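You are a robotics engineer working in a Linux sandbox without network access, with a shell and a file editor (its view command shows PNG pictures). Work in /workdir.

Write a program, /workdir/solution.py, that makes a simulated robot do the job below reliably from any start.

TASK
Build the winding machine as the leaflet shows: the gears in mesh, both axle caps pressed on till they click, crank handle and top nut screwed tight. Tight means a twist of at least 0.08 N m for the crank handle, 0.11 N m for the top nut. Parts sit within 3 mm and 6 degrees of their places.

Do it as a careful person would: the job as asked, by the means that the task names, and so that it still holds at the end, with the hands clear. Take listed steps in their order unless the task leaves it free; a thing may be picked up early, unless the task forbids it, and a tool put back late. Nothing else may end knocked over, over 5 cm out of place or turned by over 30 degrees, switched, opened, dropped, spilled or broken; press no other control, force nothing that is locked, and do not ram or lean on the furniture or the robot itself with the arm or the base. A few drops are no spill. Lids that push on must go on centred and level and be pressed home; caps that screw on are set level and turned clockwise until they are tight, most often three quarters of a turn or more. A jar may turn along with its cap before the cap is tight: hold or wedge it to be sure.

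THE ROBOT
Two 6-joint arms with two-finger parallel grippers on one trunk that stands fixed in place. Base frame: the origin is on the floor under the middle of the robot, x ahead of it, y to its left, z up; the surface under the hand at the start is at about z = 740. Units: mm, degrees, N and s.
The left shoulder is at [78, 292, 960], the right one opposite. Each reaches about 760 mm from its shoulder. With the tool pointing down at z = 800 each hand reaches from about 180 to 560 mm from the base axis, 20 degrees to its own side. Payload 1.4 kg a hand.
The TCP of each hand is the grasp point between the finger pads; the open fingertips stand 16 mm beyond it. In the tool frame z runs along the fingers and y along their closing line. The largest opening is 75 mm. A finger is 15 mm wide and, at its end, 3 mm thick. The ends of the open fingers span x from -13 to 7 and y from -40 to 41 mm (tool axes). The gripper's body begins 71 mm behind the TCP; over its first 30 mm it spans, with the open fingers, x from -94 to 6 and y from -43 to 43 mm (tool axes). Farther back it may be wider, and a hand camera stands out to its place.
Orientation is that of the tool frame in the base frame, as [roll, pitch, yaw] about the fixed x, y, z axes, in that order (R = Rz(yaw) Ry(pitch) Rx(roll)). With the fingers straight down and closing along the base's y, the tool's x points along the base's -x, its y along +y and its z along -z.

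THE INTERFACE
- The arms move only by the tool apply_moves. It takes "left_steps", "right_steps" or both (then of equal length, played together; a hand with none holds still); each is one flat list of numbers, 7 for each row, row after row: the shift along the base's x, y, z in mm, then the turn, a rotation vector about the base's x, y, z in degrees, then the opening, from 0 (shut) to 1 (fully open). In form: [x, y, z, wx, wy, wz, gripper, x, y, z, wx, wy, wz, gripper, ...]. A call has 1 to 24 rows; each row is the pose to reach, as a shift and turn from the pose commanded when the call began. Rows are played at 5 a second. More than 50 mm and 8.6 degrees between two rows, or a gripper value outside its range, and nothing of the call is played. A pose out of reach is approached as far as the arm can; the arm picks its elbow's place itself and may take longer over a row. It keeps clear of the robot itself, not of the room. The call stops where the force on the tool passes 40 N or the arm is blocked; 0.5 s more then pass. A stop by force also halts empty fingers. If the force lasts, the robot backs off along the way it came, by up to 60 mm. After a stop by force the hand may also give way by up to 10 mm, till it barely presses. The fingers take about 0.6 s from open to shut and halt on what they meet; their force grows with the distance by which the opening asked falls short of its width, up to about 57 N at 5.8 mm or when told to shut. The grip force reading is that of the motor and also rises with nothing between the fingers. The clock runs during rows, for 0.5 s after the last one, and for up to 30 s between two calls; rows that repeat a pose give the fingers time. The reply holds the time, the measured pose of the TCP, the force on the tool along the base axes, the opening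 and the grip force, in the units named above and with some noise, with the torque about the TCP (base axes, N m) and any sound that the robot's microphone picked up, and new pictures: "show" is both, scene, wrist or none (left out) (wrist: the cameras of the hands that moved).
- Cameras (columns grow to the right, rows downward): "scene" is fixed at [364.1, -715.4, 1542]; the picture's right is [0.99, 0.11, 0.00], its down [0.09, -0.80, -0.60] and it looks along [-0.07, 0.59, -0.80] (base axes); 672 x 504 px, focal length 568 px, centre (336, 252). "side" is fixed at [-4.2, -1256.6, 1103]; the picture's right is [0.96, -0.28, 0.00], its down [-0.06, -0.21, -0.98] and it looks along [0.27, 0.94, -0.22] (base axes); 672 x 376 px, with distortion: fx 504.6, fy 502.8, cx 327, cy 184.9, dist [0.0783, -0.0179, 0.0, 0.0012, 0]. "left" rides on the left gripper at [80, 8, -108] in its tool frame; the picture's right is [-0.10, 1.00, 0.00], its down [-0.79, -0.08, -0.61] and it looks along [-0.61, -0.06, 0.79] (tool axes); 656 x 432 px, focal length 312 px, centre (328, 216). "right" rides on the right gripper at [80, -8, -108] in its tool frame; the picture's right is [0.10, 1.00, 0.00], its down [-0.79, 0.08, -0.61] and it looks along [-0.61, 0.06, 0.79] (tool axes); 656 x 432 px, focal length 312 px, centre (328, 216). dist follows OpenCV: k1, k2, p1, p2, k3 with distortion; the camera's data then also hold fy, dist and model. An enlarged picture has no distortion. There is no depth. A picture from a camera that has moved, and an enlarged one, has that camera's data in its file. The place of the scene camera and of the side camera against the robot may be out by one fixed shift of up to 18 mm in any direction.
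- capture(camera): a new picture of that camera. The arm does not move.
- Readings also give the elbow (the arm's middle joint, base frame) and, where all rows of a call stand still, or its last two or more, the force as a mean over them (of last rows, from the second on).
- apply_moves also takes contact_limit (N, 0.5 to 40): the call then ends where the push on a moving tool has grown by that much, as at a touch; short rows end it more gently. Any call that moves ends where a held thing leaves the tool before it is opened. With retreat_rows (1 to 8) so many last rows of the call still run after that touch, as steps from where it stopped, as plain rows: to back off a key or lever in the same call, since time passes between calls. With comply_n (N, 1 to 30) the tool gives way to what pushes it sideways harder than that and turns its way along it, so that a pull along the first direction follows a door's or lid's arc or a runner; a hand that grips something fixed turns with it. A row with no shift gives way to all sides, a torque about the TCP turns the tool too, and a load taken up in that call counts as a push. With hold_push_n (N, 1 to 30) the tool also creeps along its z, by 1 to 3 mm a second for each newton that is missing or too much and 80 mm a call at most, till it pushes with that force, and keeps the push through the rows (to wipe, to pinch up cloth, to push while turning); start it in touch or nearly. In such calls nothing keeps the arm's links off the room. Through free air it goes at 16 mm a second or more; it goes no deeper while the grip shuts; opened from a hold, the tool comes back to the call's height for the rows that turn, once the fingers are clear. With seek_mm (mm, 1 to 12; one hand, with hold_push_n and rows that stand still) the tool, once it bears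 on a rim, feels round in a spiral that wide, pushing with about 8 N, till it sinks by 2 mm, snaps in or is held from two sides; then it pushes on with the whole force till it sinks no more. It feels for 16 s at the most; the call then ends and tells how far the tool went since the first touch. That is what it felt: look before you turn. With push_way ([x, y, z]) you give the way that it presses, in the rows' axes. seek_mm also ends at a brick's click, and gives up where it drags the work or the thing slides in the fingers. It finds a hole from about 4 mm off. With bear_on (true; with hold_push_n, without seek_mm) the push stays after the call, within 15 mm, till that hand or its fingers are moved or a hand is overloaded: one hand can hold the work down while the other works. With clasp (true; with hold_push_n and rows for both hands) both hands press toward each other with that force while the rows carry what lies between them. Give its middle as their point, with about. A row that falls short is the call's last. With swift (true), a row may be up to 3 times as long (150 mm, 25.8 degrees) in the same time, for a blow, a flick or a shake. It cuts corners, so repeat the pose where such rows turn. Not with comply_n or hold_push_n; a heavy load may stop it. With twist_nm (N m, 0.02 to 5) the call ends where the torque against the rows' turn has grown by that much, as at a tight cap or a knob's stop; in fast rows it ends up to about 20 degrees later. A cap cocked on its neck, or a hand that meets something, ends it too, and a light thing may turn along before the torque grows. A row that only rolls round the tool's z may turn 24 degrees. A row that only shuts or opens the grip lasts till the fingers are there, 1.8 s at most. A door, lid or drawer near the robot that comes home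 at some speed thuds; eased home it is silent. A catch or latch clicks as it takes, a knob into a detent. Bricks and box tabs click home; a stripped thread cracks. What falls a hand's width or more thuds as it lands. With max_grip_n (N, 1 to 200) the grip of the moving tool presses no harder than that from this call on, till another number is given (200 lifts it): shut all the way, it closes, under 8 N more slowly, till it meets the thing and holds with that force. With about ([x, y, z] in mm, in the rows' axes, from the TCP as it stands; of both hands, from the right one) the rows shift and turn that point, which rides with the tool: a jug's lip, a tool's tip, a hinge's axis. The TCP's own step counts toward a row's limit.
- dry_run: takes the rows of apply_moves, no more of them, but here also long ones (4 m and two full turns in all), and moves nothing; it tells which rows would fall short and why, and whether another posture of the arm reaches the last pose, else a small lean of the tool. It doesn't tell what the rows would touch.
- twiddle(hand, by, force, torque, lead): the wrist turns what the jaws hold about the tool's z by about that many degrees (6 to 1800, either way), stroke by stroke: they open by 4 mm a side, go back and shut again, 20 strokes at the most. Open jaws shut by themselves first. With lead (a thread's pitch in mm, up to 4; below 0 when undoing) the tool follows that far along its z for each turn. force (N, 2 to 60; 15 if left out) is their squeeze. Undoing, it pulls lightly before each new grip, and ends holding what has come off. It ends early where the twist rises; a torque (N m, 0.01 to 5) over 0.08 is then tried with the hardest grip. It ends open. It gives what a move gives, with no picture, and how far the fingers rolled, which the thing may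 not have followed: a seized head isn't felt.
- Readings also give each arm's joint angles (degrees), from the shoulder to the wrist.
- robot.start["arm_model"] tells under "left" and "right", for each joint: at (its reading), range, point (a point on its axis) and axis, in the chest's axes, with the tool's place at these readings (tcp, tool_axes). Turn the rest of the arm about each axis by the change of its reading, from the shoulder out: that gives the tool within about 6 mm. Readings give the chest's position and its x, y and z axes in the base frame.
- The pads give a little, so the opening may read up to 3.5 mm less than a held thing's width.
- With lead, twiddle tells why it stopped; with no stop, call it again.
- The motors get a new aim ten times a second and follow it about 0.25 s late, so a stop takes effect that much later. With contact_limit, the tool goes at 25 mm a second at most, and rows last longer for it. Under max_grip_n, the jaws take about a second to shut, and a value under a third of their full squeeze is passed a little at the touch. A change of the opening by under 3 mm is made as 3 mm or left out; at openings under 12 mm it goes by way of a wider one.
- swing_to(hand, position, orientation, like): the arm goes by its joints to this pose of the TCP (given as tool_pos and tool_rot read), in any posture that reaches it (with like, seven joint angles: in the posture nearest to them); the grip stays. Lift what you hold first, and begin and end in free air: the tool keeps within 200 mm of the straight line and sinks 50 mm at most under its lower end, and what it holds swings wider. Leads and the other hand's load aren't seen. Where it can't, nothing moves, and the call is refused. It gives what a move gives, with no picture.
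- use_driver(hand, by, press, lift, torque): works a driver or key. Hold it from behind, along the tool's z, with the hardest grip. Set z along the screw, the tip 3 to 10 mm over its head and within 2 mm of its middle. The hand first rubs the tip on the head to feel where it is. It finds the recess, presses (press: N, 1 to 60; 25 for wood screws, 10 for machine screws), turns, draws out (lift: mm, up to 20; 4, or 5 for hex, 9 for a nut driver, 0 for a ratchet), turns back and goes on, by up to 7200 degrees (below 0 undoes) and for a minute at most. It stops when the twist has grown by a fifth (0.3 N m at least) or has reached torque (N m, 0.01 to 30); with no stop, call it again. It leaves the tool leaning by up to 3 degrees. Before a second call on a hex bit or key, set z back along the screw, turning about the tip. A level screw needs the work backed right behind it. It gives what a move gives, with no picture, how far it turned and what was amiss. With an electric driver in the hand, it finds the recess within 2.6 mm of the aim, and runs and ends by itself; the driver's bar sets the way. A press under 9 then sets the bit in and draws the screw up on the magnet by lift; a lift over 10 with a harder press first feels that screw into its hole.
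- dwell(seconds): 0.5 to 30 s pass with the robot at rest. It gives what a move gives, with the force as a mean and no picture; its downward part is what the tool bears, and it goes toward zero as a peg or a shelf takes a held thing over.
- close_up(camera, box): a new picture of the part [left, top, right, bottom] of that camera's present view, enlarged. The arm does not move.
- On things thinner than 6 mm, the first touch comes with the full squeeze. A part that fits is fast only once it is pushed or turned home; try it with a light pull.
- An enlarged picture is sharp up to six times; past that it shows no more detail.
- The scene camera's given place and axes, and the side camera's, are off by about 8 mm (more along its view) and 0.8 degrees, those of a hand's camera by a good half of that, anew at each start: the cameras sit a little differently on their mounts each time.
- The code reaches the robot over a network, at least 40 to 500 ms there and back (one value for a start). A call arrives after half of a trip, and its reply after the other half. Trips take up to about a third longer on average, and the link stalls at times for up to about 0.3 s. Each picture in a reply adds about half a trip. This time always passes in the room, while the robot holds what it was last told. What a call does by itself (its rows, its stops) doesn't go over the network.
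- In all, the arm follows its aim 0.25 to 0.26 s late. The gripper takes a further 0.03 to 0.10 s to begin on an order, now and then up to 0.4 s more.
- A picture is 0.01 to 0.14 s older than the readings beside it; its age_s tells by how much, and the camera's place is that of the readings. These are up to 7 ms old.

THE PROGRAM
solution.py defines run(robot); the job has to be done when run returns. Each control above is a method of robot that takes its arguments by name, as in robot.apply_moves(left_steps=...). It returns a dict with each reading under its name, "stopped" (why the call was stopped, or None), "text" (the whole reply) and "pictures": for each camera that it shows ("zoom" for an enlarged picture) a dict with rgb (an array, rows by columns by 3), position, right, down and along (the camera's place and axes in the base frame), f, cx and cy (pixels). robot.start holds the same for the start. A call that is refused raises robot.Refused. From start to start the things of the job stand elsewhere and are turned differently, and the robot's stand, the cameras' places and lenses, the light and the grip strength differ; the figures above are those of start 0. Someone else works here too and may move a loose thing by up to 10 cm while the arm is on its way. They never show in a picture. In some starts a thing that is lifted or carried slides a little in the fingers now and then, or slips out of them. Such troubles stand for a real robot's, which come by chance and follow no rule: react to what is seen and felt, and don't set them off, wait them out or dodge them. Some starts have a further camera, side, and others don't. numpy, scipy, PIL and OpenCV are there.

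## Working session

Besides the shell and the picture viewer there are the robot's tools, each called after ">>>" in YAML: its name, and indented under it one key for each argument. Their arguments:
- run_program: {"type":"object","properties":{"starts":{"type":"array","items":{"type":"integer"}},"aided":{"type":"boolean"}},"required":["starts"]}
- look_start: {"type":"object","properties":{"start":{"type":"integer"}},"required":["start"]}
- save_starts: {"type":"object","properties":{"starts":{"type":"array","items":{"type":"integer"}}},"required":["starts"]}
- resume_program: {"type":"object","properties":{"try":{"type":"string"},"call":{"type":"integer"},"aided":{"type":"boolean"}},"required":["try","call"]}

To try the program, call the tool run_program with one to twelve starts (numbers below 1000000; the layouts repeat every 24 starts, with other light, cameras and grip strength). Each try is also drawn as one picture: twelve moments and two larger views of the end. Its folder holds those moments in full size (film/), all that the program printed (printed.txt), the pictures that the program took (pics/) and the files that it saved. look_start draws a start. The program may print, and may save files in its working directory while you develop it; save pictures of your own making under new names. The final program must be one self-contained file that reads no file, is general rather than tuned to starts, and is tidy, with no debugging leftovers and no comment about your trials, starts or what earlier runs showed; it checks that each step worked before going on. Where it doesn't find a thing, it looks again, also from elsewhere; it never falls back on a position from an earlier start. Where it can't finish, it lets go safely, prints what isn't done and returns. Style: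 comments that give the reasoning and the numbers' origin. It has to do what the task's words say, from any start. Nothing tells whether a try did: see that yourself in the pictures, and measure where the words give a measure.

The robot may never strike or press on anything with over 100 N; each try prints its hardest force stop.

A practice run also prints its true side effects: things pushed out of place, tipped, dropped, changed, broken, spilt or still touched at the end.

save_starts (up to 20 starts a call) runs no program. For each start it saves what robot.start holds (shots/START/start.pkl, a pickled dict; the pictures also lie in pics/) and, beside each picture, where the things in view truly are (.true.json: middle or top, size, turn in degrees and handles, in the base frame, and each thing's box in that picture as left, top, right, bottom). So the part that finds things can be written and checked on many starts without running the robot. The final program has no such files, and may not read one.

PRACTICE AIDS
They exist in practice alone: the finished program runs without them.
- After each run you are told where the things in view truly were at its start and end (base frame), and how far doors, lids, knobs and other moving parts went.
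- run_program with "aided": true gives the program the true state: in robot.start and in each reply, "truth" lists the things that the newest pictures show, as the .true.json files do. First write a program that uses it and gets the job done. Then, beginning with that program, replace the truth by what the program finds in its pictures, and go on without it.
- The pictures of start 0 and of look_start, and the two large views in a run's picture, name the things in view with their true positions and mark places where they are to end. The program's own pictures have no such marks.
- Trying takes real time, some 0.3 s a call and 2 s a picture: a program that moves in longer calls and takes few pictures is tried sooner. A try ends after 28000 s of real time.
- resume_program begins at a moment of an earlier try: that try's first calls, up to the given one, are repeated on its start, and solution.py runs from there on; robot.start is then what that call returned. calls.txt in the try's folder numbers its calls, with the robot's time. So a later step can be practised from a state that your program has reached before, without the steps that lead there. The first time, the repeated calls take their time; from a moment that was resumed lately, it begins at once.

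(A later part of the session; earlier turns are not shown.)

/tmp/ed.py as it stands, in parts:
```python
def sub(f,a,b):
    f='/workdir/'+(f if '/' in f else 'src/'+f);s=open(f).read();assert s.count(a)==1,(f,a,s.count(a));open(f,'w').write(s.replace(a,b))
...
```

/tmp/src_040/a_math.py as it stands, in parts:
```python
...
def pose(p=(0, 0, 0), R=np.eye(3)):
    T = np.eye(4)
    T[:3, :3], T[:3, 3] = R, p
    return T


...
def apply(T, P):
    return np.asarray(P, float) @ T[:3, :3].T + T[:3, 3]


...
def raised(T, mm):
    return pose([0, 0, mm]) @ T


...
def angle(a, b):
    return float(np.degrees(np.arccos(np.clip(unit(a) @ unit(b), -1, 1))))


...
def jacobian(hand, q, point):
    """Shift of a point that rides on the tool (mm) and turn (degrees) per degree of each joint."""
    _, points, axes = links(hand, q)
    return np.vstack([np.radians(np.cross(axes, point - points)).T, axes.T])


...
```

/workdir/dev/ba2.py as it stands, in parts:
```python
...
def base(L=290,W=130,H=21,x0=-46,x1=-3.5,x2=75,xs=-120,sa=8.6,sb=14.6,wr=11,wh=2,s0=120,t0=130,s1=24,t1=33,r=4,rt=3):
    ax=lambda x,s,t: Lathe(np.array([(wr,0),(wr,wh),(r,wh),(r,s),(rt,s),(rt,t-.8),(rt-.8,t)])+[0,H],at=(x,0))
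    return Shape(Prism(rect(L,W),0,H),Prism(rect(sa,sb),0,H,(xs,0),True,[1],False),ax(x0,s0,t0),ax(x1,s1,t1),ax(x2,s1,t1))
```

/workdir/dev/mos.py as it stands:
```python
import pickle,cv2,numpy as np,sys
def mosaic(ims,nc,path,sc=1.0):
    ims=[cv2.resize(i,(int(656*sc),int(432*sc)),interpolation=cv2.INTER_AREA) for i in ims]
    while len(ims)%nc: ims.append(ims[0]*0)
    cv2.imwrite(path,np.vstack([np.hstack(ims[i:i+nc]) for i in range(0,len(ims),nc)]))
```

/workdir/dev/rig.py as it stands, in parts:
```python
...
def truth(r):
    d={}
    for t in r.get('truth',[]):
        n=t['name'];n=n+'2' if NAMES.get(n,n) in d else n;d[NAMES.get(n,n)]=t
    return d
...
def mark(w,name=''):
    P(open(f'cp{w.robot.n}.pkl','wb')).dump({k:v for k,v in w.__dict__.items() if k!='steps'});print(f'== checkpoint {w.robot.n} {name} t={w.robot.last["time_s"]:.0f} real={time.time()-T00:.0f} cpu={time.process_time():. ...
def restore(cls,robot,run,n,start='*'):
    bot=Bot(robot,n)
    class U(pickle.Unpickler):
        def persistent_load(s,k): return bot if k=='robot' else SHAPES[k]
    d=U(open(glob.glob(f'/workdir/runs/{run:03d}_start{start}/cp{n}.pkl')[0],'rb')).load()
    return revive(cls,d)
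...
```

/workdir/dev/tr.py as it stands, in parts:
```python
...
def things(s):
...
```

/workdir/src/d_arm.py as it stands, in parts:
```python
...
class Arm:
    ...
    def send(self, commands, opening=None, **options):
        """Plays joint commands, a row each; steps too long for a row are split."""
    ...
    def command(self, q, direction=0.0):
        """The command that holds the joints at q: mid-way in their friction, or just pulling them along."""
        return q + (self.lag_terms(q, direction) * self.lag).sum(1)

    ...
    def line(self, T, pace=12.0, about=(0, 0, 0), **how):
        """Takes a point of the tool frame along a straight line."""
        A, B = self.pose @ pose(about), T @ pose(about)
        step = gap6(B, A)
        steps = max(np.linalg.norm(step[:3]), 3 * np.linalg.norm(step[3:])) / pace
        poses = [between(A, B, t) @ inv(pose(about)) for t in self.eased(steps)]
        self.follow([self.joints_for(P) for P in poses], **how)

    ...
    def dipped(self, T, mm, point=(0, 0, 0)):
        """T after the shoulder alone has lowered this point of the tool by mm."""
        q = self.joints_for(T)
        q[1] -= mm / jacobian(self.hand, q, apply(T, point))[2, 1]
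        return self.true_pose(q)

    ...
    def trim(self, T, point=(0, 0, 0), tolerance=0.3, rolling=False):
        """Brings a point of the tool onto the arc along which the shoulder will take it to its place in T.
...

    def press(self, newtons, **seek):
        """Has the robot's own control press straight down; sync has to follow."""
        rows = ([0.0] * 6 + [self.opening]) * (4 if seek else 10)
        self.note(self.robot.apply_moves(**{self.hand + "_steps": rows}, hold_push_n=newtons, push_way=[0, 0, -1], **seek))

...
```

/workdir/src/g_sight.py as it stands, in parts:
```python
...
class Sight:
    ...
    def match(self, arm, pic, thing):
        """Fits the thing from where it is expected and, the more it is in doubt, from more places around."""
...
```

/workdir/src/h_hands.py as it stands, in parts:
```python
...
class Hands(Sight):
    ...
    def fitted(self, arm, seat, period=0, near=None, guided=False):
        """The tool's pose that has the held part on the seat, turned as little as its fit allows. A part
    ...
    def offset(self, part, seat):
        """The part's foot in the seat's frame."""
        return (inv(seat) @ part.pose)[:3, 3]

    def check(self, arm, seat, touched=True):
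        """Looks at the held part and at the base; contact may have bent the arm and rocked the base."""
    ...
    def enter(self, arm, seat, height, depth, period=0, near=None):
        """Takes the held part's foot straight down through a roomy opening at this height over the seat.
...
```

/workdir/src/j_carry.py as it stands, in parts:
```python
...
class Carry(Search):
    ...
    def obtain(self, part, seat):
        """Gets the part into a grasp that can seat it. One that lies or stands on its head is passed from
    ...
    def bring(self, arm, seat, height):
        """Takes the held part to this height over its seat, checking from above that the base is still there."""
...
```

View /workdir/v/m.jpg

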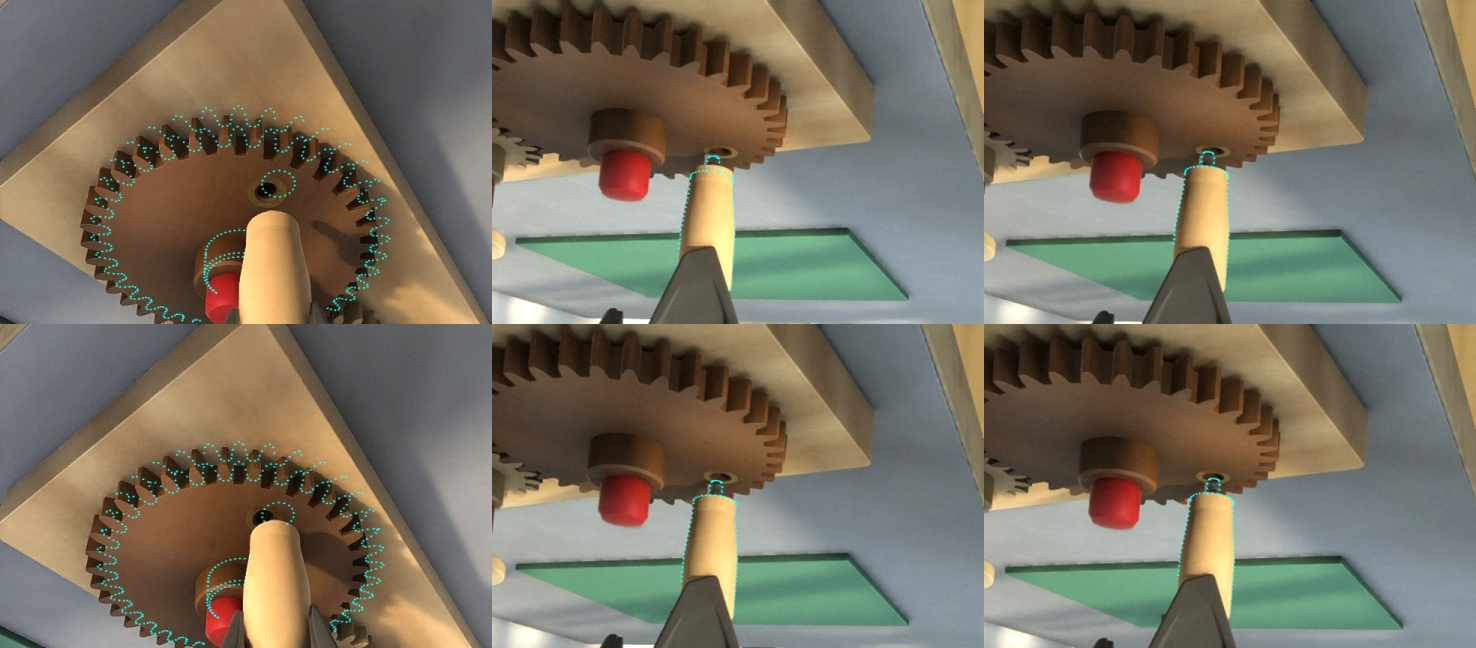

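```bash
cd /workdir; sed -n "/===== spindle/,\$p" runs/042_start1/log.txt | sed -n 8,62p | cut -c1-130; echo; sed -n "/===== spindle/,\$p" runs/042_start12/log.txt | sed -n 8,50p | cut -c1-130
```

```text
   74 r dle gear f695 sc 0.67 0.67 d [-0.1 -0.5 -0.1 -0.1 -0.5 -0.5] 0.5s
 74 take right spindle gear 17.7 -> 1.00
   77 r dle gear f715 sc 0.67 0.68 d [ 0.  -0.1  0.2  0.  -0.1 -0. ] 0.5s
   79 l base     f554 sc 0.80 d [ 0.  -0.5 -0.5  0.   0.1 -0.1] 0.2s
 80 bring right 145.0 -> 
   82 r dle gear f717 sc 0.67 0.67 d [ 0.  -0.   0.1  0.   0.   0. ] 0.5s
   83 l base     f607 sc 0.82 d [ 0.2 -0.  -0.1 -0.   0.1  0. ] 0.2s
   83 l dle gear f607 sc 0.81 d [ 0.8  2.9  1.1 -0.1 -0.   0.1] 0.1s
   84 r base     f871 sc 0.57 d [-1.3 -0.4  0.   0.  -0.1 -0.1] 0.2s
   86 r dle gear f718 sc 0.68 0.68 d [ 0. -0.  0. -0.  0.  0.] 0.5s
   87 l base     f640 sc 0.85 d [ 0.2  0.  -0.   0.   0.   0. ] 0.2s
   87 l dle gear f640 sc 0.82 d [ 0.1  0.1  0.3 -0.  -0.  -0.1] 0.0s
   88 r base     f875 sc 0.88 d [-0.6 -0.7 -0.5  0.2 -0.1  0.1] 0.1s
   94 r dle gear f713 sc 0.68 0.68 d [ 0.   0.1  0.   0.1 -0.   0.1] 0.6s
   95 l base     f672 sc 0.89 d [ 0.4 -0.  -0.1  0.   0.1  0. ] 0.2s
   95 l dle gear f672 sc 0.82 d [ 0.3 -0.4  1.  -0.2 -0.  -0.2] 0.1s
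   96 r base     f859 sc 0.90 d [-1.7 -0.8 -0.2  0.1 -0.3  0. ] 0.2s
 96 lower right 121.0 0.0 2.5 0.0 -> 118.54
 96 enter right 127.5 6.5 -> 
   98 r dle gear f712 sc 0.69 0.69 d [ 0.   0.   0.  -0.2  0.   0.1] 0.6s
   99 l base     f669 sc 0.90 d [ 0.1  0.  -0.1  0.   0.1  0. ] 0.2s
   99 l dle gear f669 sc 0.81 d [-0.1 -0.5  1.5 -0.2 -0.1 -0.3] 0.1s
   100 r base     f855 sc 0.90 d [-1.4 -0.6 -0.2  0.1 -0.2 -0. ] 0.2s
   104 r dle gear f712 sc 0.67 0.67 d [ 0.   0.   0.  -0.2  0.   0.1] 0.7s
   105 l base     f679 sc 0.90 d [ 0.1 -0.  -0.1  0.   0.   0. ] 0.2s
   105 l dle gear f679 sc 0.83 d [-0.5 -0.7  1.2 -0.2 -0.1 -0.2] 0.1s
   106 r base     f853 sc 0.90 d [-1.5 -0.7 -0.3  0.1 -0.2 -0. ] 0.2s
   108 r dle gear f712 sc 0.68 0.67 d [ 0.   0.   0.  -0.2  0.1  0.1] 0.6s
   109 l base     f670 sc 0.90 d [ 0.1  0.  -0.1  0.   0.   0. ] 0.2s
   109 l dle gear f670 sc 0.83 d [ 0.1  0.3  1.3 -0.2 -0.1 -0.1] 0.1s
   110 r base     f863 sc 0.90 d [-1.4 -0.6 -0.2  0.1 -0.2 -0.1] 0.2s
   116 r dle gear f712 sc 0.68 0.68 d [ 0.   0.   0.  -0.2  0.1  0.1] 0.6s
   117 l base     f676 sc 0.90 d [ 0.   0.  -0.1  0.   0.   0. ] 0.2s
   117 l dle gear f676 sc 0.82 d [-0.7 -0.6  1.6 -0.3 -0.1 -0.3] 0.1s
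   118 r base     f861 sc 0.90 d [-0.9 -0.4 -0.1  0.  -0.1 -0.1] 0.2s
   ## stop 119 stopped in row 4 (right hand): it sank and bears again, or is held from two sides; the commanded pose is now the me
   121 r dle gear f712 sc 0.36 0.68 d [ 0.4 -0.5 -3.4  6.   0.6  0.8] 0.6s
   122 l base     f725 sc 0.89 d [-0.  -0.  -0.3  0.   0.   0. ] 0.2s
   122 l dle gear f725 sc 0.82 d [ 1.1  0.5  0.9 -0.2 -0.   0. ] 0.1s
   123 r base     f776 sc 0.91 d [-1.6 -0.8 -0.3  0.1 -0.2 -0.1] 0.2s
 123 ease right 118.0 -> 
   ## stop 124 stopped in row 24 (right hand): the arm was blocked; the commanded pose is now the measured one
TROUBLE 125 the right arm was stopped in row 24 (right hand): the arm was blocked ['put_spindle:44', 'lower:217', 'line:193', 'fol
FOLLOW 125 the right arm was stopped in row 24 (right hand): the arm was blocked from [35.46 43.07 59.65 46.54 90.27  7.21] to [35
At the spindle gear: the right arm was stopped in row 24 (right hand): the arm was blocked.
TROUBLE 131 the right arm fell 34 mm short ['build:89', 'recover:52', 'free_hands:45', 'rise:199', 'line:193', 'follow:164']
FOLLOW 131 the right arm fell 34 mm short from [35.81 41.16 74.23 13.3  90.81  7.38] to [35.81 39.99 69.32 19.37 90.81  7.38] at [
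At the spindle gear: the right arm fell 34 mm short.
TROUBLE 137 the right arm fell 36 mm short ['build:89', 'recover:52', 'free_hands:45', 'rise:199', 'line:193', 'follow:164']
FOLLOW 137 the right arm fell 36 mm short from [35.82 41.32 70.23 22.43 90.87  6.82] to [35.82 40.64 64.55 28.79 90.87  6.82] at [
At the spindle gear: the right arm fell 36 mm short.
TROUBLE 143 the right arm fell 31 mm short ['build:89', 'recover:52', 'free_hands:45', 'rise:199', 'line:193', 'follow:164']
FOLLOW 143 the right arm fell 31 mm short from [35.76 41.5  66.41 32.21 91.12  6.5 ] to [35.76 41.38 59.79 38.95 91.12  6.5 ] at [
At the spindle gear: the right arm fell 31 mm short.
rose -2.307112828195045

   83 r dle gear f641 sc 0.73 0.73 d [-0.7 -0.1  0.1 -0.3 -0.  -1.3] 0.5s
 83 take right spindle gear 17.7 -> 1.00
   86 r dle gear f663 sc 0.73 0.73 d [ 0.  -0.1  0.2  0.1  0.   0. ] 0.4s
   88 l base     f471 sc 0.76 d [-0.6 -1.5 -0.8  0.2  0.1 -0.1] 0.1s
 89 bring right 145.0 -> 
   91 r dle gear f665 sc 0.73 0.71 d [ 0.  -0.   0.1  0.  -0.   0. ] 0.4s
   92 l base     f622 sc 0.76 d [ 0.2  0.1  0.2 -0.   0.1  0. ] 0.2s
   92 l dle gear f622 sc 0.79 d [ 2.1  2.3  1.9 -0.1 -0.1  0.2] 0.1s
   93 r base     f561 sc 0.59 d [-1.3 -0.5 -0.7  0.1 -0.1 -0.1] 0.2s
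   95 r dle gear f666 sc 0.73 0.72 d [ 0. -0.  0. -0. -0.  0.] 0.4s
   96 l base     f642 sc 0.78 d [0.2 0.1 0.1 0.  0.  0. ] 0.2s
   96 l dle gear f642 sc 0.81 d [ 0.1  0.1  0.5 -0.1 -0.  -0.1] 0.0s
   97 r base     f568 sc 0.73 d [ 0.1 -0.1 -0.2  0.  -0.   0. ] 0.1s
   102 r dle gear f662 sc 0.74 0.71 d [ 0.  -0.   0.  -0.1 -0.2  0.1] 0.4s
   103 l base     f675 sc 0.83 d [0.3 0.  0.1 0.  0.1 0. ] 0.2s
   103 l dle gear f675 sc 0.82 d [-0.  -0.8  1.1 -0.2  0.  -0.3] 0.1s
   104 r base     f569 sc 0.22 d [0. 0. 0. 0. 0. 0.] FAILED
 104 lower right 121.0 0.0 2.5 0.0 -> 119.53
 104 enter right 127.5 6.5 -> 
   112 r dle gear f662 sc 0.73 0.72 d [ 0.  -0.   0.  -0.2 -0.2  0.1] 0.5s
   113 l base     f688 sc 0.83 d [ 0.3  0.  -0.   0.   0.   0. ] 0.2s
   113 l dle gear f688 sc 0.82 d [-0.   0.  -0.5 -0.1  0.2 -0.2] 0.1s
   114 r base     f566 sc 0.26 d [0. 0. 0. 0. 0. 0.] FAILED
   116 r dle gear f662 sc 0.73 0.73 d [ 0.   0.   0.  -0.2 -0.1  0. ] 0.5s
   117 l base     f682 sc 0.83 d [ 0.   0.  -0.1  0.   0.   0. ] 0.2s
   117 l dle gear f682 sc 0.81 d [ 0.1  0.2  0.8 -0.2  0.1 -0.2] 0.1s
   118 r base     f572 sc 0.26 d [0. 0. 0. 0. 0. 0.] FAILED
   128 r dle gear f663 sc 0.74 0.72 d [ 0.  -0.  -0.  -0.2 -0.1  0.1] 0.5s
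   129 l base     f687 sc 0.83 d [ 0.1  0.  -0.1  0.   0.   0. ] 0.2s
   129 l dle gear f687 sc 0.82 d [ 0.3 -0.2 -0.4 -0.1  0.2 -0.2] 0.1s
   130 r base     f570 sc 0.22 d [0. 0. 0. 0. 0. 0.] FAILED
   ## stop 131 stopped in row 4 (right hand): it sank and bears again, or is held from two sides; the commanded pose is now the me
   133 r dle gear f663 sc 0.48 0.74 d [ 0.6  0.3 -3.8  7.2  0.9  1.1] 0.5s
   134 l base     f754 sc 0.82 d [ 0.2 -0.  -0.2  0.   0.   0. ] 0.2s
   134 l dle gear f754 sc 0.82 d [-0.   0.5  1.1 -0.3 -0.  -0.1] 0.1s
   135 r base     f495 sc 0.00 d [0. 0. 0. 0. 0. 0.] FAILED
 135 ease right 118.0 -> 
TROUBLE 138 the right arm fell 103 mm short ['build:93', 'put_spindle:44', 'lower:217', 'line:193', 'follow:164']
FOLLOW 138 the right arm fell 103 mm short from [37.58 39.69 75.6   8.43 86.97 -1.07] to [37.84 47.27 85.74 -9.27 87.36 -1.16] at 
At the spindle gear: the right arm fell 103 mm short.
TROUBLE 144 the right arm fell 30 mm short ['build:89', 'recover:52', 'free_hands:45', 'rise:199', 'line:193', 'follow:164']
FOLLOW 144 the right arm fell 30 mm short from [ 37.15  42.32  83.69 -16.29  90.07  -1.44] to [ 37.15  39.94  80.58 -10.81  90.07 
At the spindle gear: the right arm fell 30 mm short.
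```

```bash
cd /workdir; python3 - <<'E'
import glob,cv2,numpy as np,sys
sys.path.insert(0,'/workdir/dev')
from mos import mosaic
d='/workdir/runs/042_start1'
fs=[f'{d}/d0087gear.jpg',f'{d}/d0109gear.jpg',f'{d}/d0117gear.jpg',f'{d}/d0122gear.jpg',f'{d}/d0110base.jpg',f'{d}/d0123base.jpg']
ims=[cv2.imread(f) for f in fs]
mosaic(ims,3,'/workdir/v/m.jpg',.8)
E
```

```text
(no output)
```

View /workdir/v/m.jpg

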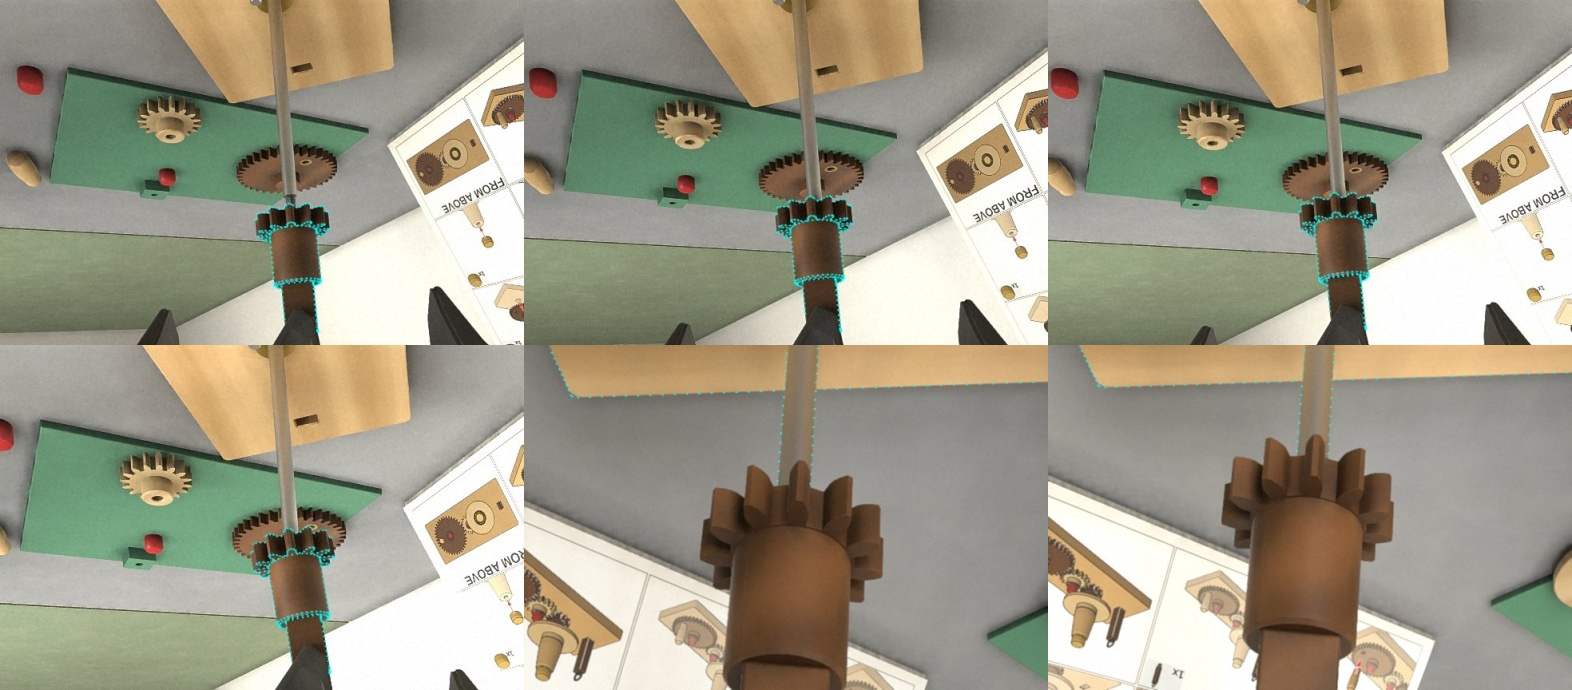

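```bash
cd /workdir; cat > /tmp/es.py <<'E'
import glob,re,sys
for f in sorted(glob.glob('runs/04[0-9]_start*/log.txt')):
    if f.split('/')[1][:3] not in sys.argv[1:]: continue
    out=[];cur=None;n=0;seek=0;w=0
    for l in open(f):
        if l.startswith('====='): cur=l.split()[1];n=0
        if ' enter ' in l and '->' in l or ' bring ' in l: n=0;seek=0;w=0
        m=re.match(r'\s+(\d+) ([lr]) (.{8}) f',l)
        if m and 'base' in m.group(3):
            if n==0: first=m.group(2)
            if m.group(2)==first: n+=1
            else: w=1
        if 'stop' in l and '##' in l: seek=l.split(': ')[1][:8] if ': ' in l else 1
        if ' ease ' in l and '->' in l: out.append(f"{cur[:4]}{'w' if w else ''}:{n}{'S' if seek else ''}");n=0
        if 'TROUBLE' in l and 'ease' in l: out.append(f'{cur[:4]}:FAIL')
    print(f.split('/')[1],*out)
E
python3 /tmp/es.py 040 041 042; grep -h "## stop" runs/04[012]_start*/log.txt | sed 's/.*hand): //' | cut -c1-60 | sort | uniq -c
```

```text
040_start0 spin:1 idle:1 larg:3 firs:6S seco:3
040_start1 spinw:1 idlew:1 largw:2 firsw:3 secow:6S
040_start2 spinw:4 idle:1 largw:1 firs:6 seco:6
040_start3 spinw:1 idle:3 larg:1 firs:5 secow:3
040_start4 spinw:1 idle:1 larg:1 firs:6S secow:3
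040_start6 spin:1 idle:1 largw:2 firsw:6 seco:3
041_start0
041_start1
041_start10 spinw:4 idlew:1 larg:1 firs:3 seco:3
041_start11
041_start12
041_start2
041_start4
041_start5
041_start6
041_start7
041_start8
041_start9
042_start0 spin:2 idle:1 larg:1 firs:3 seco:6S
042_start1 spinw:5S
042_start10 spinw:4 idlew:1 larg:1 firsw:6 firsw:3 seco:3
042_start11 spin:4 idlew:1 larg:1 firs:FAIL firsw:3 seco:3
042_start12 spinw:4S spinw:1
042_start2 spinw:3 idle:2 largw:3 firs:6 seco:6S
042_start4 spinw:1 idle:1 larg:3 firs:3 seco:3
042_start5 spin:1 idle:2 larg:1 firs:3 seco:6S
042_start6 spin:1 idle:1 larg:3 firsw:6S seco:6S
042_start7 spin:3 idle:3 larg:1 firsw:5 seco:5
042_start8 spin:1 idle:1 largw:1 firsw:3 secow:3
042_start9 spinw:1 idle:4S larg:1 firs:5 seco:6S
     12 it sank and bears again, or is held from two sides; the comm
      2 the arm was blocked (hand on something outside); the command
      3 the arm was blocked; the commanded pose is now the measured 
      9 the held thing left the tool; the commanded pose is now the 
```

```bash
cd /workdir; grep -h "^rose" runs/04[02]_start*/log.txt | awk '{printf "%.1f ", $2}'; echo; for s in 0 6 7 9 11; do echo "--- $s"; grep -B4 "^TROUBLE" runs/042_start$s/log.txt | grep -v "^--" | sed "s/', '/ /g" | cut -c1-125 | head -${N:-32}; done
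```

```text
4.5 5.6 4.0 1.0 1.7 4.2 5.9 6.3 1.5 6.8 1.0 -2.3 5.4 2.4 6.3 5.1 4.4 3.3 6.5 1.2 6.0 5.9 1.6 1.0 6.4 2.3 0.4 2.0 0.9 1.1 1.1 1.2 1.4 0.8 0.3 0.8 1.2 1.5 
--- 0
===== top nut
   484 l top nut  f1870 sc 0.68 d [-2.4 -1.3  1.   0.8  1.3  1.4] 0.2s
 484 find top nut -> 
   487 l top nut  f1591 sc 0.09 0.14 d [0. 0. 0. 0. 0. 0.] FAILED
TROUBLE 487 the top nut is not where it was ['build:93 obtain:226 take:91 see:72 __init__:15']
   744 r k handle f1190 sc 0.63 d [-0.9 -0.4 -2.3  0.4  0.4 -0.3] 0.1s
   745 l base     f622 sc 0.24 d [0. 0. 0. 0. 0. 0.] FAILED
   745 l rge gear f622 sc 0.32 d [0. 0. 0. 0. 0. 0.] FAILED
   748 r base     f1182 sc 0.00 0.22 d [0. 0. 0. 0. 0. 0.] FAILED
TROUBLE 748 the base is not where it was ['start_thread:206 leave:227 height:233 see_base:81 see:72 __init__:15']
   982 l base     f663 sc 0.69 0.69 d [-0.6  0.1 -0.3 -0.   0.  -0.1] 1.3s
   984 l rn guide f623 sc 0.58 0.55 d [ 0.  -0.1 -0.1  0.1 -0.  -0. ] 0.4s
   985 l base     f635 sc 0.58 0.57 d [ 0.7 -0.1 -0.2  0.   0.1  0. ] 1.4s
   987 l rn guide f623 sc 0.19 0.22 d [0. 0. 0. 0. 0. 0.] FAILED
TROUBLE 987 the yarn guide is not where it was ['build:93 put_guide:121 enter:185 check:162 see:72 __init__:15']
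   1020 r base     f728 sc 0.75 d [ 0.  -0.1  0.2 -0.  -0.  -0. ] 0.3s
   1020 r rn guide f728 sc 0.82 d [-0.3  0.2  0.3 -0.   0.2 -0.1] 0.0s
   1021 l base     f609 sc 0.55 d [ 0.1 -0.2 -0.   0.   0.  -0. ] 0.2s
   1028 l rn guide f623 sc 0.00 0.12 d [0. 0. 0. 0. 0. 0.] FAILED
TROUBLE 1028 the yarn guide is not where it was ['put_guide:121 enter:188 lower:218 check:162 see:72 __init__:15']
--- 6
 524 clasp right winding core 33.0 -> 
   527 r ing core f811 sc 0.66 0.66 d [ 0.   0.3 -0.2 -0.1  0.1  0.2] 0.5s
 527 take right winding core 33.0 -> 1.00
   ## stop 528 stopped in row 7 (right hand): the held thing left the tool; the commanded pose is now the measured one
TROUBLE 529 the right arm was stopped in row 7 (right hand): the held thing left the tool ['show_underside:91 go:29 travel:18
   867 r k handle f1175 sc 0.68 d [-1.1  1.1 -2.5  0.5 -0.  -0.3] 0.1s
   868 l base     f610 sc 0.50 d [-0.6  1.7  1.4 -0.3 -0.1  0.3] 0.2s
   868 l rge gear f610 sc 0.76 d [-0.2  0.7  0.5 -0.1 -0.  -0.1] 0.1s
   871 r base     f1172 sc 0.00 0.04 d [0. 0. 0. 0. 0. 0.] FAILED
TROUBLE 871 the base is not where it was ['start_thread:206 leave:227 height:233 see_base:81 see:72 __init__:15']
   1120 r base     f883 sc 0.81 d [-0.1 -0.   0.   0.  -0.   0. ] 0.2s
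   1120 r rn guide f883 sc 0.85 d [ 0.1  0.5 -0.2  0.1 -0.1 -0.8] 0.1s
   1121 l base     f657 sc 0.63 d [-0.3  0.1 -0.1 -0.   0.1 -0. ] 0.3s
 1121 lower left 8.0 180.0 2.5 0.0 -> 14.22
TROUBLE 1121 the yarn guide does not go on ['build:93 put_guide:121 enter:190']
--- 7
   1007 l base     f652 sc 0.70 0.70 d [ 0.5 -0.4  0.1  0.   0.1  0. ] 1.2s
   1010 l rn guide f704 sc 0.78 0.78 d [-0.   0.   0.1  0.1  0.1 -0.1] 0.6s
   1011 l base     f649 sc 0.69 0.68 d [ 0.5  0.3  0.3 -0.1  0.1  0. ] 1.3s
 1011 lower left 8.0 180.0 2.5 0.0 -> 15.21
TROUBLE 1011 the yarn guide does not go on ['build:93 put_guide:121 enter:190']
--- 9
===== spindle gear
   59 r dle gear f1339 sc 0.74 d [-0.2  3.6  1.  -0.5 -0.1 -0.3] 0.4s
 59 find spindle gear -> 
   62 r dle gear f862 sc 0.10 0.14 d [0. 0. 0. 0. 0. 0.] FAILED
TROUBLE 62 the spindle gear is not where it was ['build:93 obtain:226 take:91 see:72 __init__:15']
   982 r base     f702 sc 0.83 d [-0.1 -0.2 -0.2  0.   0.   0. ] 0.3s
   982 r rn guide f702 sc 0.72 d [ 2.1 -1.5  0.4 -0.1 -0.2  0.5] 0.1s
   983 l base     f593 sc 0.22 d [0. 0. 0. 0. 0. 0.] FAILED
   985 l rn guide f562 sc 0.31 0.31 d [0. 0. 0. 0. 0. 0.] FAILED
TROUBLE 985 the yarn guide is not where it was ['build:93 put_guide:121 enter:185 check:162 see:72 __init__:15']
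   1011 r base     f721 sc 0.78 d [ 0.1 -0.   0.   0.  -0.   0. ] 0.3s
   1011 r rn guide f721 sc 0.75 d [-0.4  0.2  0.1  0.  -0.1 -0. ] 0.1s
   1012 l base     f563 sc 0.19 d [0. 0. 0. 0. 0. 0.] FAILED
   1014 l rn guide f562 sc 0.00 0.00 d [0. 0. 0. 0. 0. 0.] FAILED
TROUBLE 1014 the yarn guide is not where it was ['build:93 put_guide:121 enter:185 check:162 see:72 __init__:15']
--- 11
   333 r irst cap f1870 sc 0.93 0.93 d [ 0. -0.  0.  0.  0. -0.] 0.2s
   334 r base     f469 sc 0.75 d [-0.3  0.3 -0.2  0.1 -0.  -0.1] 0.3s
   344 r irst cap f1870 sc 0.94 0.94 d [ 0.  0.  0. -0.  0. -0.] 0.2s
   345 r base     f466 sc 0.77 d [ 0.1 -0.  -0.  -0.  -0.   0. ] 0.3s
TROUBLE 345 the first cap does not go on ['build:93 put_cap:148 ease:213']
   366 l base     f548 sc 0.68 0.68 d [-0.2 -1.  -0.6 -0.1  0.2  0.1] 1.2s
   ## 369 right hand out of reach, approached as far as the arm can: row 2 (row 2: the arm would meet the other arm; short by
 369 bring right 35.0 -> 
   ## 370 right hand out of reach, approached as far as the arm can: row 2 (row 2: the arm would meet the other arm; short by
TROUBLE 371 the right arm fell 38 mm short ['build:93 put_cap:147 hover:130 line:193 follow:164']
   524 l rn plate f866 sc 0.67 0.67 d [ 0.1  0.1 -0.3 -0.  -0.2  0.2] 0.8s
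 524 take left yarn plate 38.7 -> 1.00
   ## 525 heard: thud
   ## stop 525 stopped in row 7 (left hand): the held thing left the tool; the commanded pose is now the measured one
TROUBLE 526 the left arm was stopped in row 7 (left hand): the held thing left the tool ['bring:245 go:29 travel:185 follow:1
   673 r base     f596 sc 0.47 d [ 1.   0.5  0.4 -0.2  0.2  0. ] 0.2s
   673 r dle gear f596 sc 0.00 d [0. 0. 0. 0. 0. 0.] FAILED
 673 lower right 0.0 90.0 -> 5.21
   676 l base     f1175 sc 0.32 0.32 d [0. 0. 0. 0. 0. 0.] FAILED
TROUBLE 676 the base is not where it was ['put_core:116 leave:227 height:233 see_base:81 see:72 __init__:15']
===== top nut
   696 l top nut  f1870 sc 0.73 d [ 0.8 -1.4 -0.6  0.5  0.5  0.6] 0.1s
 696 find top nut -> 
   699 l top nut  f1584 sc 0.07 0.07 d [0. 0. 0. 0. 0. 0.] FAILED
TROUBLE 699 the top nut is not where it was ['build:93 obtain:226 take:91 see:72 __init__:15']
   964 r base     f617 sc 0.81 d [-0.2  0.3  0.8 -0.2 -0.2 -0.1] 0.3s
   964 r rge gear f617 sc 0.36 d [0. 0. 0. 0. 0. 0.] FAILED
   967 l base     f1128 sc 0.63 0.66 d [-0.  0.  0.  0.  0. -0.] 1.3s
   968 l k handle f1659 sc 0.19 d [0. 0. 0. 0. 0. 0.] FAILED
TROUBLE 968 the crank handle is not where it was ['build:93 put_handle:231 start_thread:206 leave:227 height:241 __init__:15'
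```

```bash
cd /workdir; cat > mm.py <<'E'
import sys,glob,cv2,numpy as np;sys.path.insert(0,'/workdir/dev')
from mos import mosaic
fs=[]
for a in sys.argv[1:]:
    r,s,n=a.split('_');fs+=sorted(glob.glob(f'/workdir/runs/{int(r):03d}_start{s}/d{int(n[:4] if n[:4].isdigit() else "".join(c for c in n if c.isdigit())):04d}{"".join(c for c in n if c.isalpha())}*.jpg'))[-1:]
ims=[cv2.imread(f) for f in fs]
mosaic([np.clip(i*max(min(2.2,110/i.mean()),1),0,255).astype('uint8') for i in ims],min(3,len(fs)) if len(fs)!=4 else 2,'/workdir/v/m.jpg',.72 if len(fs)>4 else .9)
E
python3 mm.py 42_0_487 42_11_699 42_0_748 42_6_871 42_0_987 42_0_1028 42_9_985 42_11_968 42_11_676
```

```text
(no output)
```

View /workdir/v/m.jpg

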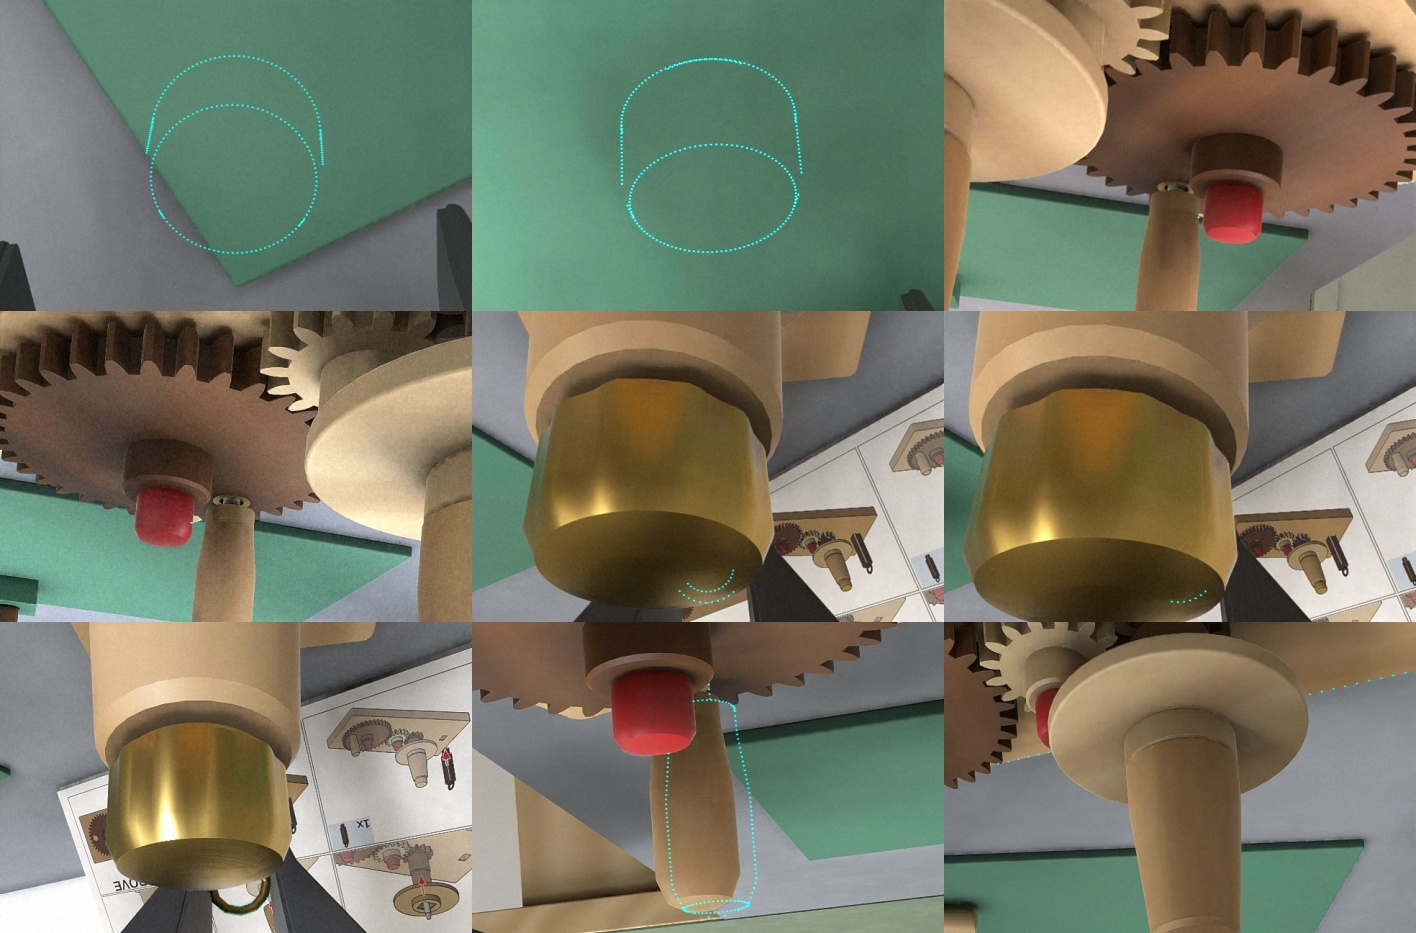

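```bash
cd /workdir; rm -rf /tmp/src_042; cp -r src /tmp/src_042; PYTHONPATH=/tmp python3 - <<'E'
from ed import *
sub('d_arm','''    def press(self, newtons, **seek):''','''    def rub(self, point, newtons=2.5, sideways=2.0):
        """Bears lightly on a point of the tool while the wrist wipes it to and fro in all directions."""
        q, t = self.q, 2 * np.pi * np.arange(46)
        levers = np.degrees(jacobian(self.hand, q, apply(self.pose, point))[:3]) / 1000
        wrist = np.array([0, 0, 0, 1, 1, 0])
        wipes = np.c_[np.sin(t / 7), np.sin(t / 9.7)] @ levers[:2] * sideways * wrist
        bearing = -newtons * levers[2]
        self.send([self.command(q, np.clip(np.where(wrist, wipe, bearing) / 0.05, -1, 1))
                   + (bearing + wipe) * (1 / STIFFNESS + BENDING) for wipe in wipes])
        self.send([self.command(self.q)])

    def press(self, newtons, **seek):''')
E
cat /tmp/ed.py; ls runs/042_start1/*.pkl runs/042_start12/*.pkl runs/042_start0/*.pkl; grep checkpoint runs/042_start0/log.txt | head -5
cat > solution.py <<'E'
import sys;sys.path.insert(0,'/workdir/dev')
from rig import *
@guarded
def run(robot):
    w=restore(Job,robot,42,CP,1);VERB[0]=0
    name,seat,put,_=w.steps[0];part=w.things[name]
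    arm=w.obtain(part,seat)
    there=w.bring(arm,seat,145);w.enter(arm,seat,127.5,6.5,near=there)
    print('lean',angle(arm.pose[:3,2],-UP));mark(w)
    for i in range(9):
        off=rot([0,0,i*130])@[0.8,0,0];N,S=[(2.5,2),(1.5,1.3),(4,3)][i%3]
        goal=lambda:pose(off)@raised(w.fitted(arm,seat(),guided=False),118)
        arm.line(arm.dipped(goal(),-2.5,part.local[:3,3]),2.5,part.local[:3,3],free=False);w.check(arm,seat())
        arm.trim(goal(),part.local[:3,3],0.22);arm.dip(w.offset(part,seat())[2]-118+2.5,part.local[:3,3]);w.check(arm,seat())
        a=w.offset(part,seat());t0=angle(part.pose[:3,2],UP)
        if a[2]>116.4:
            arm.rub(part.local[:3,3],N,S);w.check(arm,seat())
        print('TRIAL',N,S,a,'->',w.offset(part,seat()),f'tilt {t0:.1f} {angle(part.pose[:3,2],UP):.1f}',w.base.pose[:2,3],w.robot.truth['base']['centre'])
E
sed -i "s/CP/$(ls runs/042_start1/ | grep -o 'cp[0-9]*' | head -1 | tr -d cp)/" solution.py; grep restore solution.py
```

```text
def sub(f,a,b):
    f='/workdir/'+(f if '/' in f else 'src/'+f);s=open(f).read();assert s.count(a)==1,(f,a,s.count(a));open(f,'w').write(s.replace(a,b))
def cut(f,a,b,new):
    """replace from the start of a up to the start of b (None: end of file)"""
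    f='/workdir/'+(f if '/' in f else 'src/'+f);s=open(f).read();assert s.count(a)==1,(f,a,s.count(a));i=s.index(a);j=len(s) if b is None else s.index(b,i+1);open(f,'w').write(s[:i]+new+s[j:])
runs/042_start0/cp110.pkl
runs/042_start0/cp1108.pkl
runs/042_start0/cp168.pkl
runs/042_start0/cp230.pkl
runs/042_start0/cp281.pkl
runs/042_start0/cp342.pkl
runs/042_start0/cp399.pkl
runs/042_start0/cp480.pkl
runs/042_start0/cp59.pkl
runs/042_start0/cp648.pkl
runs/042_start0/cp942.pkl
runs/042_start0/log.pkl
runs/042_start1/cp58.pkl
runs/042_start1/log.pkl
runs/042_start12/cp61.pkl
runs/042_start12/log.pkl
== checkpoint 59  t=113 real=233 cpu=40
== checkpoint 110  t=190 real=350 cpu=52
== checkpoint 168  t=283 real=464 cpu=71
== checkpoint 230  t=393 real=616 cpu=96
== checkpoint 281  t=475 real=687 cpu=101
    w=restore(Job,robot,42,58,1);VERB[0]=0Traceback (most recent call last):
  File "<stdin>", line 2, in <module>
  File "/tmp/ed.py", line 2, in sub
    f='/workdir/'+(f if '/' in f else 'src/'+f);s=open(f).read();assert s.count(a)==1,(f,a,s.count(a));open(f,'w').write(s.replace(a,b))
                                                  ~~~~^^^
FileNotFoundError: [Errno 2] No such file or directory: '/workdir/src/d_arm'
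```

```bash
cd /workdir; sed -i "s|'src/'+f)|'src/'+f.removesuffix('.py')+'.py')|g" /tmp/ed.py; PYTHONPATH=/tmp python3 - <<'E'
from ed import *
sub('d_arm','''    def press(self, newtons, **seek):''','''    def rub(self, point, newtons=2.5, sideways=2.0):
        """Bears lightly on a point of the tool while the wrist wipes it to and fro in all directions."""
        q, t = self.q, 2 * np.pi * np.arange(46)
        levers = np.degrees(jacobian(self.hand, q, apply(self.pose, point))[:3]) / 1000
        wrist = np.array([0, 0, 0, 1, 1, 0])
        wipes = np.c_[np.sin(t / 7), np.sin(t / 9.7)] @ levers[:2] * sideways * wrist
        bearing = -newtons * levers[2]
        self.send([self.command(q, np.clip(np.where(wrist, wipe, bearing) / 0.05, -1, 1))
                   + (bearing + wipe) * (1 / STIFFNESS + BENDING) for wipe in wipes])
        self.send([self.command(self.q)])

    def press(self, newtons, **seek):''')
E
ls runs | tail -1; head -3 runs/042_start1/calls.txt
```

```text
042_start9
1 0.9 s swing_to
2 1.9 s apply_moves
3 2.1 s close_up
```

>>> resume_program:
  try: "042_start1"
  call: 58
  aided: true

```text
start 1: the program ran to its end; ended at 429 s after 198 calls; force stops 0; side effects: gear winder small is still touched; picture: runs/043_start1/film.png
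truly, at the start (base frame, mm): machine base middle [460.0, 65.0, 816.0], turned 131.0 degrees; large gear middle [622.0, -218.0, 757.0], turned 85.0 degrees; idler gear middle [471.0, -144.0, 757.0], turned -126.0 degrees; spindle gear middle [407.0, -346.0, 778.0], turned -17.0 degrees; yarn plate middle [541.0, 299.0, 754.0], turned 169.0 degrees; winding core middle [429.0, 456.0, 776.0], turned 70.0 degrees; yarn guide middle [559.0, 448.0, 801.0], turned -4.0 degrees; axle cap middle [364.0, -130.0, 747.0], turned -92.0 degrees; axle cap middle [498.0, -265.0, 753.0], turned -175.0 degrees; crank handle middle [359.0, -292.0, 750.0], turned -162.0 degrees; top nut middle [669.0, 468.0, 748.0], turned -41.0 degrees; gear board middle [525.0, -227.0, 749.0], turned -92.0 degrees; machine parts board middle [495.0, 393.0, 751.0], turned -94.0 degrees
truly, at the end (base frame, mm): machine base middle [455.0, 56.0, 816.0], turned 127.0 degrees; large gear middle [622.0, -218.0, 757.0], turned 85.0 degrees; idler gear middle [471.0, -144.0, 757.0], turned -126.0 degrees; spindle gear middle [483.0, 19.0, 889.0], turned 31.0 degrees; yarn plate middle [541.0, 299.0, 754.0], turned 169.0 degrees; winding core middle [429.0, 456.0, 776.0], turned 70.0 degrees; yarn guide middle [559.0, 448.0, 801.0], turned -4.0 degrees; axle cap middle [498.0, -265.0, 753.0], turned -175.0 degrees; crank handle middle [359.0, -292.0, 750.0], turned -162.0 degrees; top nut middle [669.0, 468.0, 748.0], turned -41.0 degrees; gear board middle [525.0, -227.0, 749.0], turned -92.0 degrees; machine leaflet middle [791.0, 76.0, 873.0], turned -88.0 degrees; machine parts board middle [495.0, 393.0, 751.0], turned -94.0 degrees
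```

```bash
cd /workdir; cat runs/043_start1/log.txt | cut -c1-170
```

```text
lean 35.25691411887407
== checkpoint 99  t=186 real=130 cpu=9
TRIAL 2.5 2 [  0.74  -0.72 116.65] -> [-0.11  0.67 93.9 ] tilt 0.4 1.1 [449.72  51.2 ] [459.0, 64.0, 816.0]
TRIAL 1.5 1.3 [  1.3    0.03 117.19] -> [ -0.26   0.24 103.25] tilt 0.4 1.1 [449.82  50.65] [459.0, 64.0, 816.0]
TRIAL 4 3 [  0.42   0.63 116.84] -> [-0.39 -0.09 84.26] tilt 0.3 1.3 [446.24  43.08] [455.0, 57.0, 816.0]
TRIAL 2.5 2 [  0.1    0.   111.73] -> [  0.1    0.   111.73] tilt 0.3 0.3 [446.18  43.18] [455.0, 57.0, 816.0]
TRIAL 1.5 1.3 [  1.08   0.8  118.9 ] -> [ -0.37   0.17 104.29] tilt 0.2 1.0 [446.21  43.12] [455.0, 56.0, 816.0]
TRIAL 4 3 [ -0.08   0.04 113.54] -> [ -0.08   0.04 113.54] tilt 0.6 0.6 [446.13  43.22] [455.0, 56.0, 816.0]
TRIAL 2.5 2 [  0.35  -0.21 115.69] -> [  0.35  -0.21 115.69] tilt 0.5 0.5 [446.15  43.24] [455.0, 56.0, 816.0]
TRIAL 1.5 1.3 [  0.14   0.09 115.51] -> [  0.14   0.09 115.51] tilt 0.3 0.3 [446.22  43.29] [455.0, 56.0, 816.0]
TRIAL 4 3 [ -0.36  -0.33 116.45] -> [-0.33  0.32 90.95] tilt 0.3 1.4 [446.01  42.76] [455.0, 56.0, 816.0]
```

```bash
cd /workdir; python3 mm.py 42_12_97 42_12_104 42_9_983 42_6_1121 42_7_1011 42_0_745; sed -n '/^class Search/,$p' src/i_find.py | grep -n "def " 
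```

```text
2:    def __init__(self, robot):
6:    def overview(self, arm, x, y, distance=400, yaw=None):
15:    def find_slab(self, arm, slab, x, y):
35:    def fit_slab(self, arm, pic, slab, T):
53:    def find_leaflet(self, chart):
60:    def spot(self, arm, view):
81:    def identify(self, arm, pic, guesses):
97:    def find_insert(self, arm, pic, gear):
107:    def calibrate(self, arm):
115:    def survey(self):
142:    def nearer(self, y):
145:    def confirm(self, part):
156:    def find(self, part):
```

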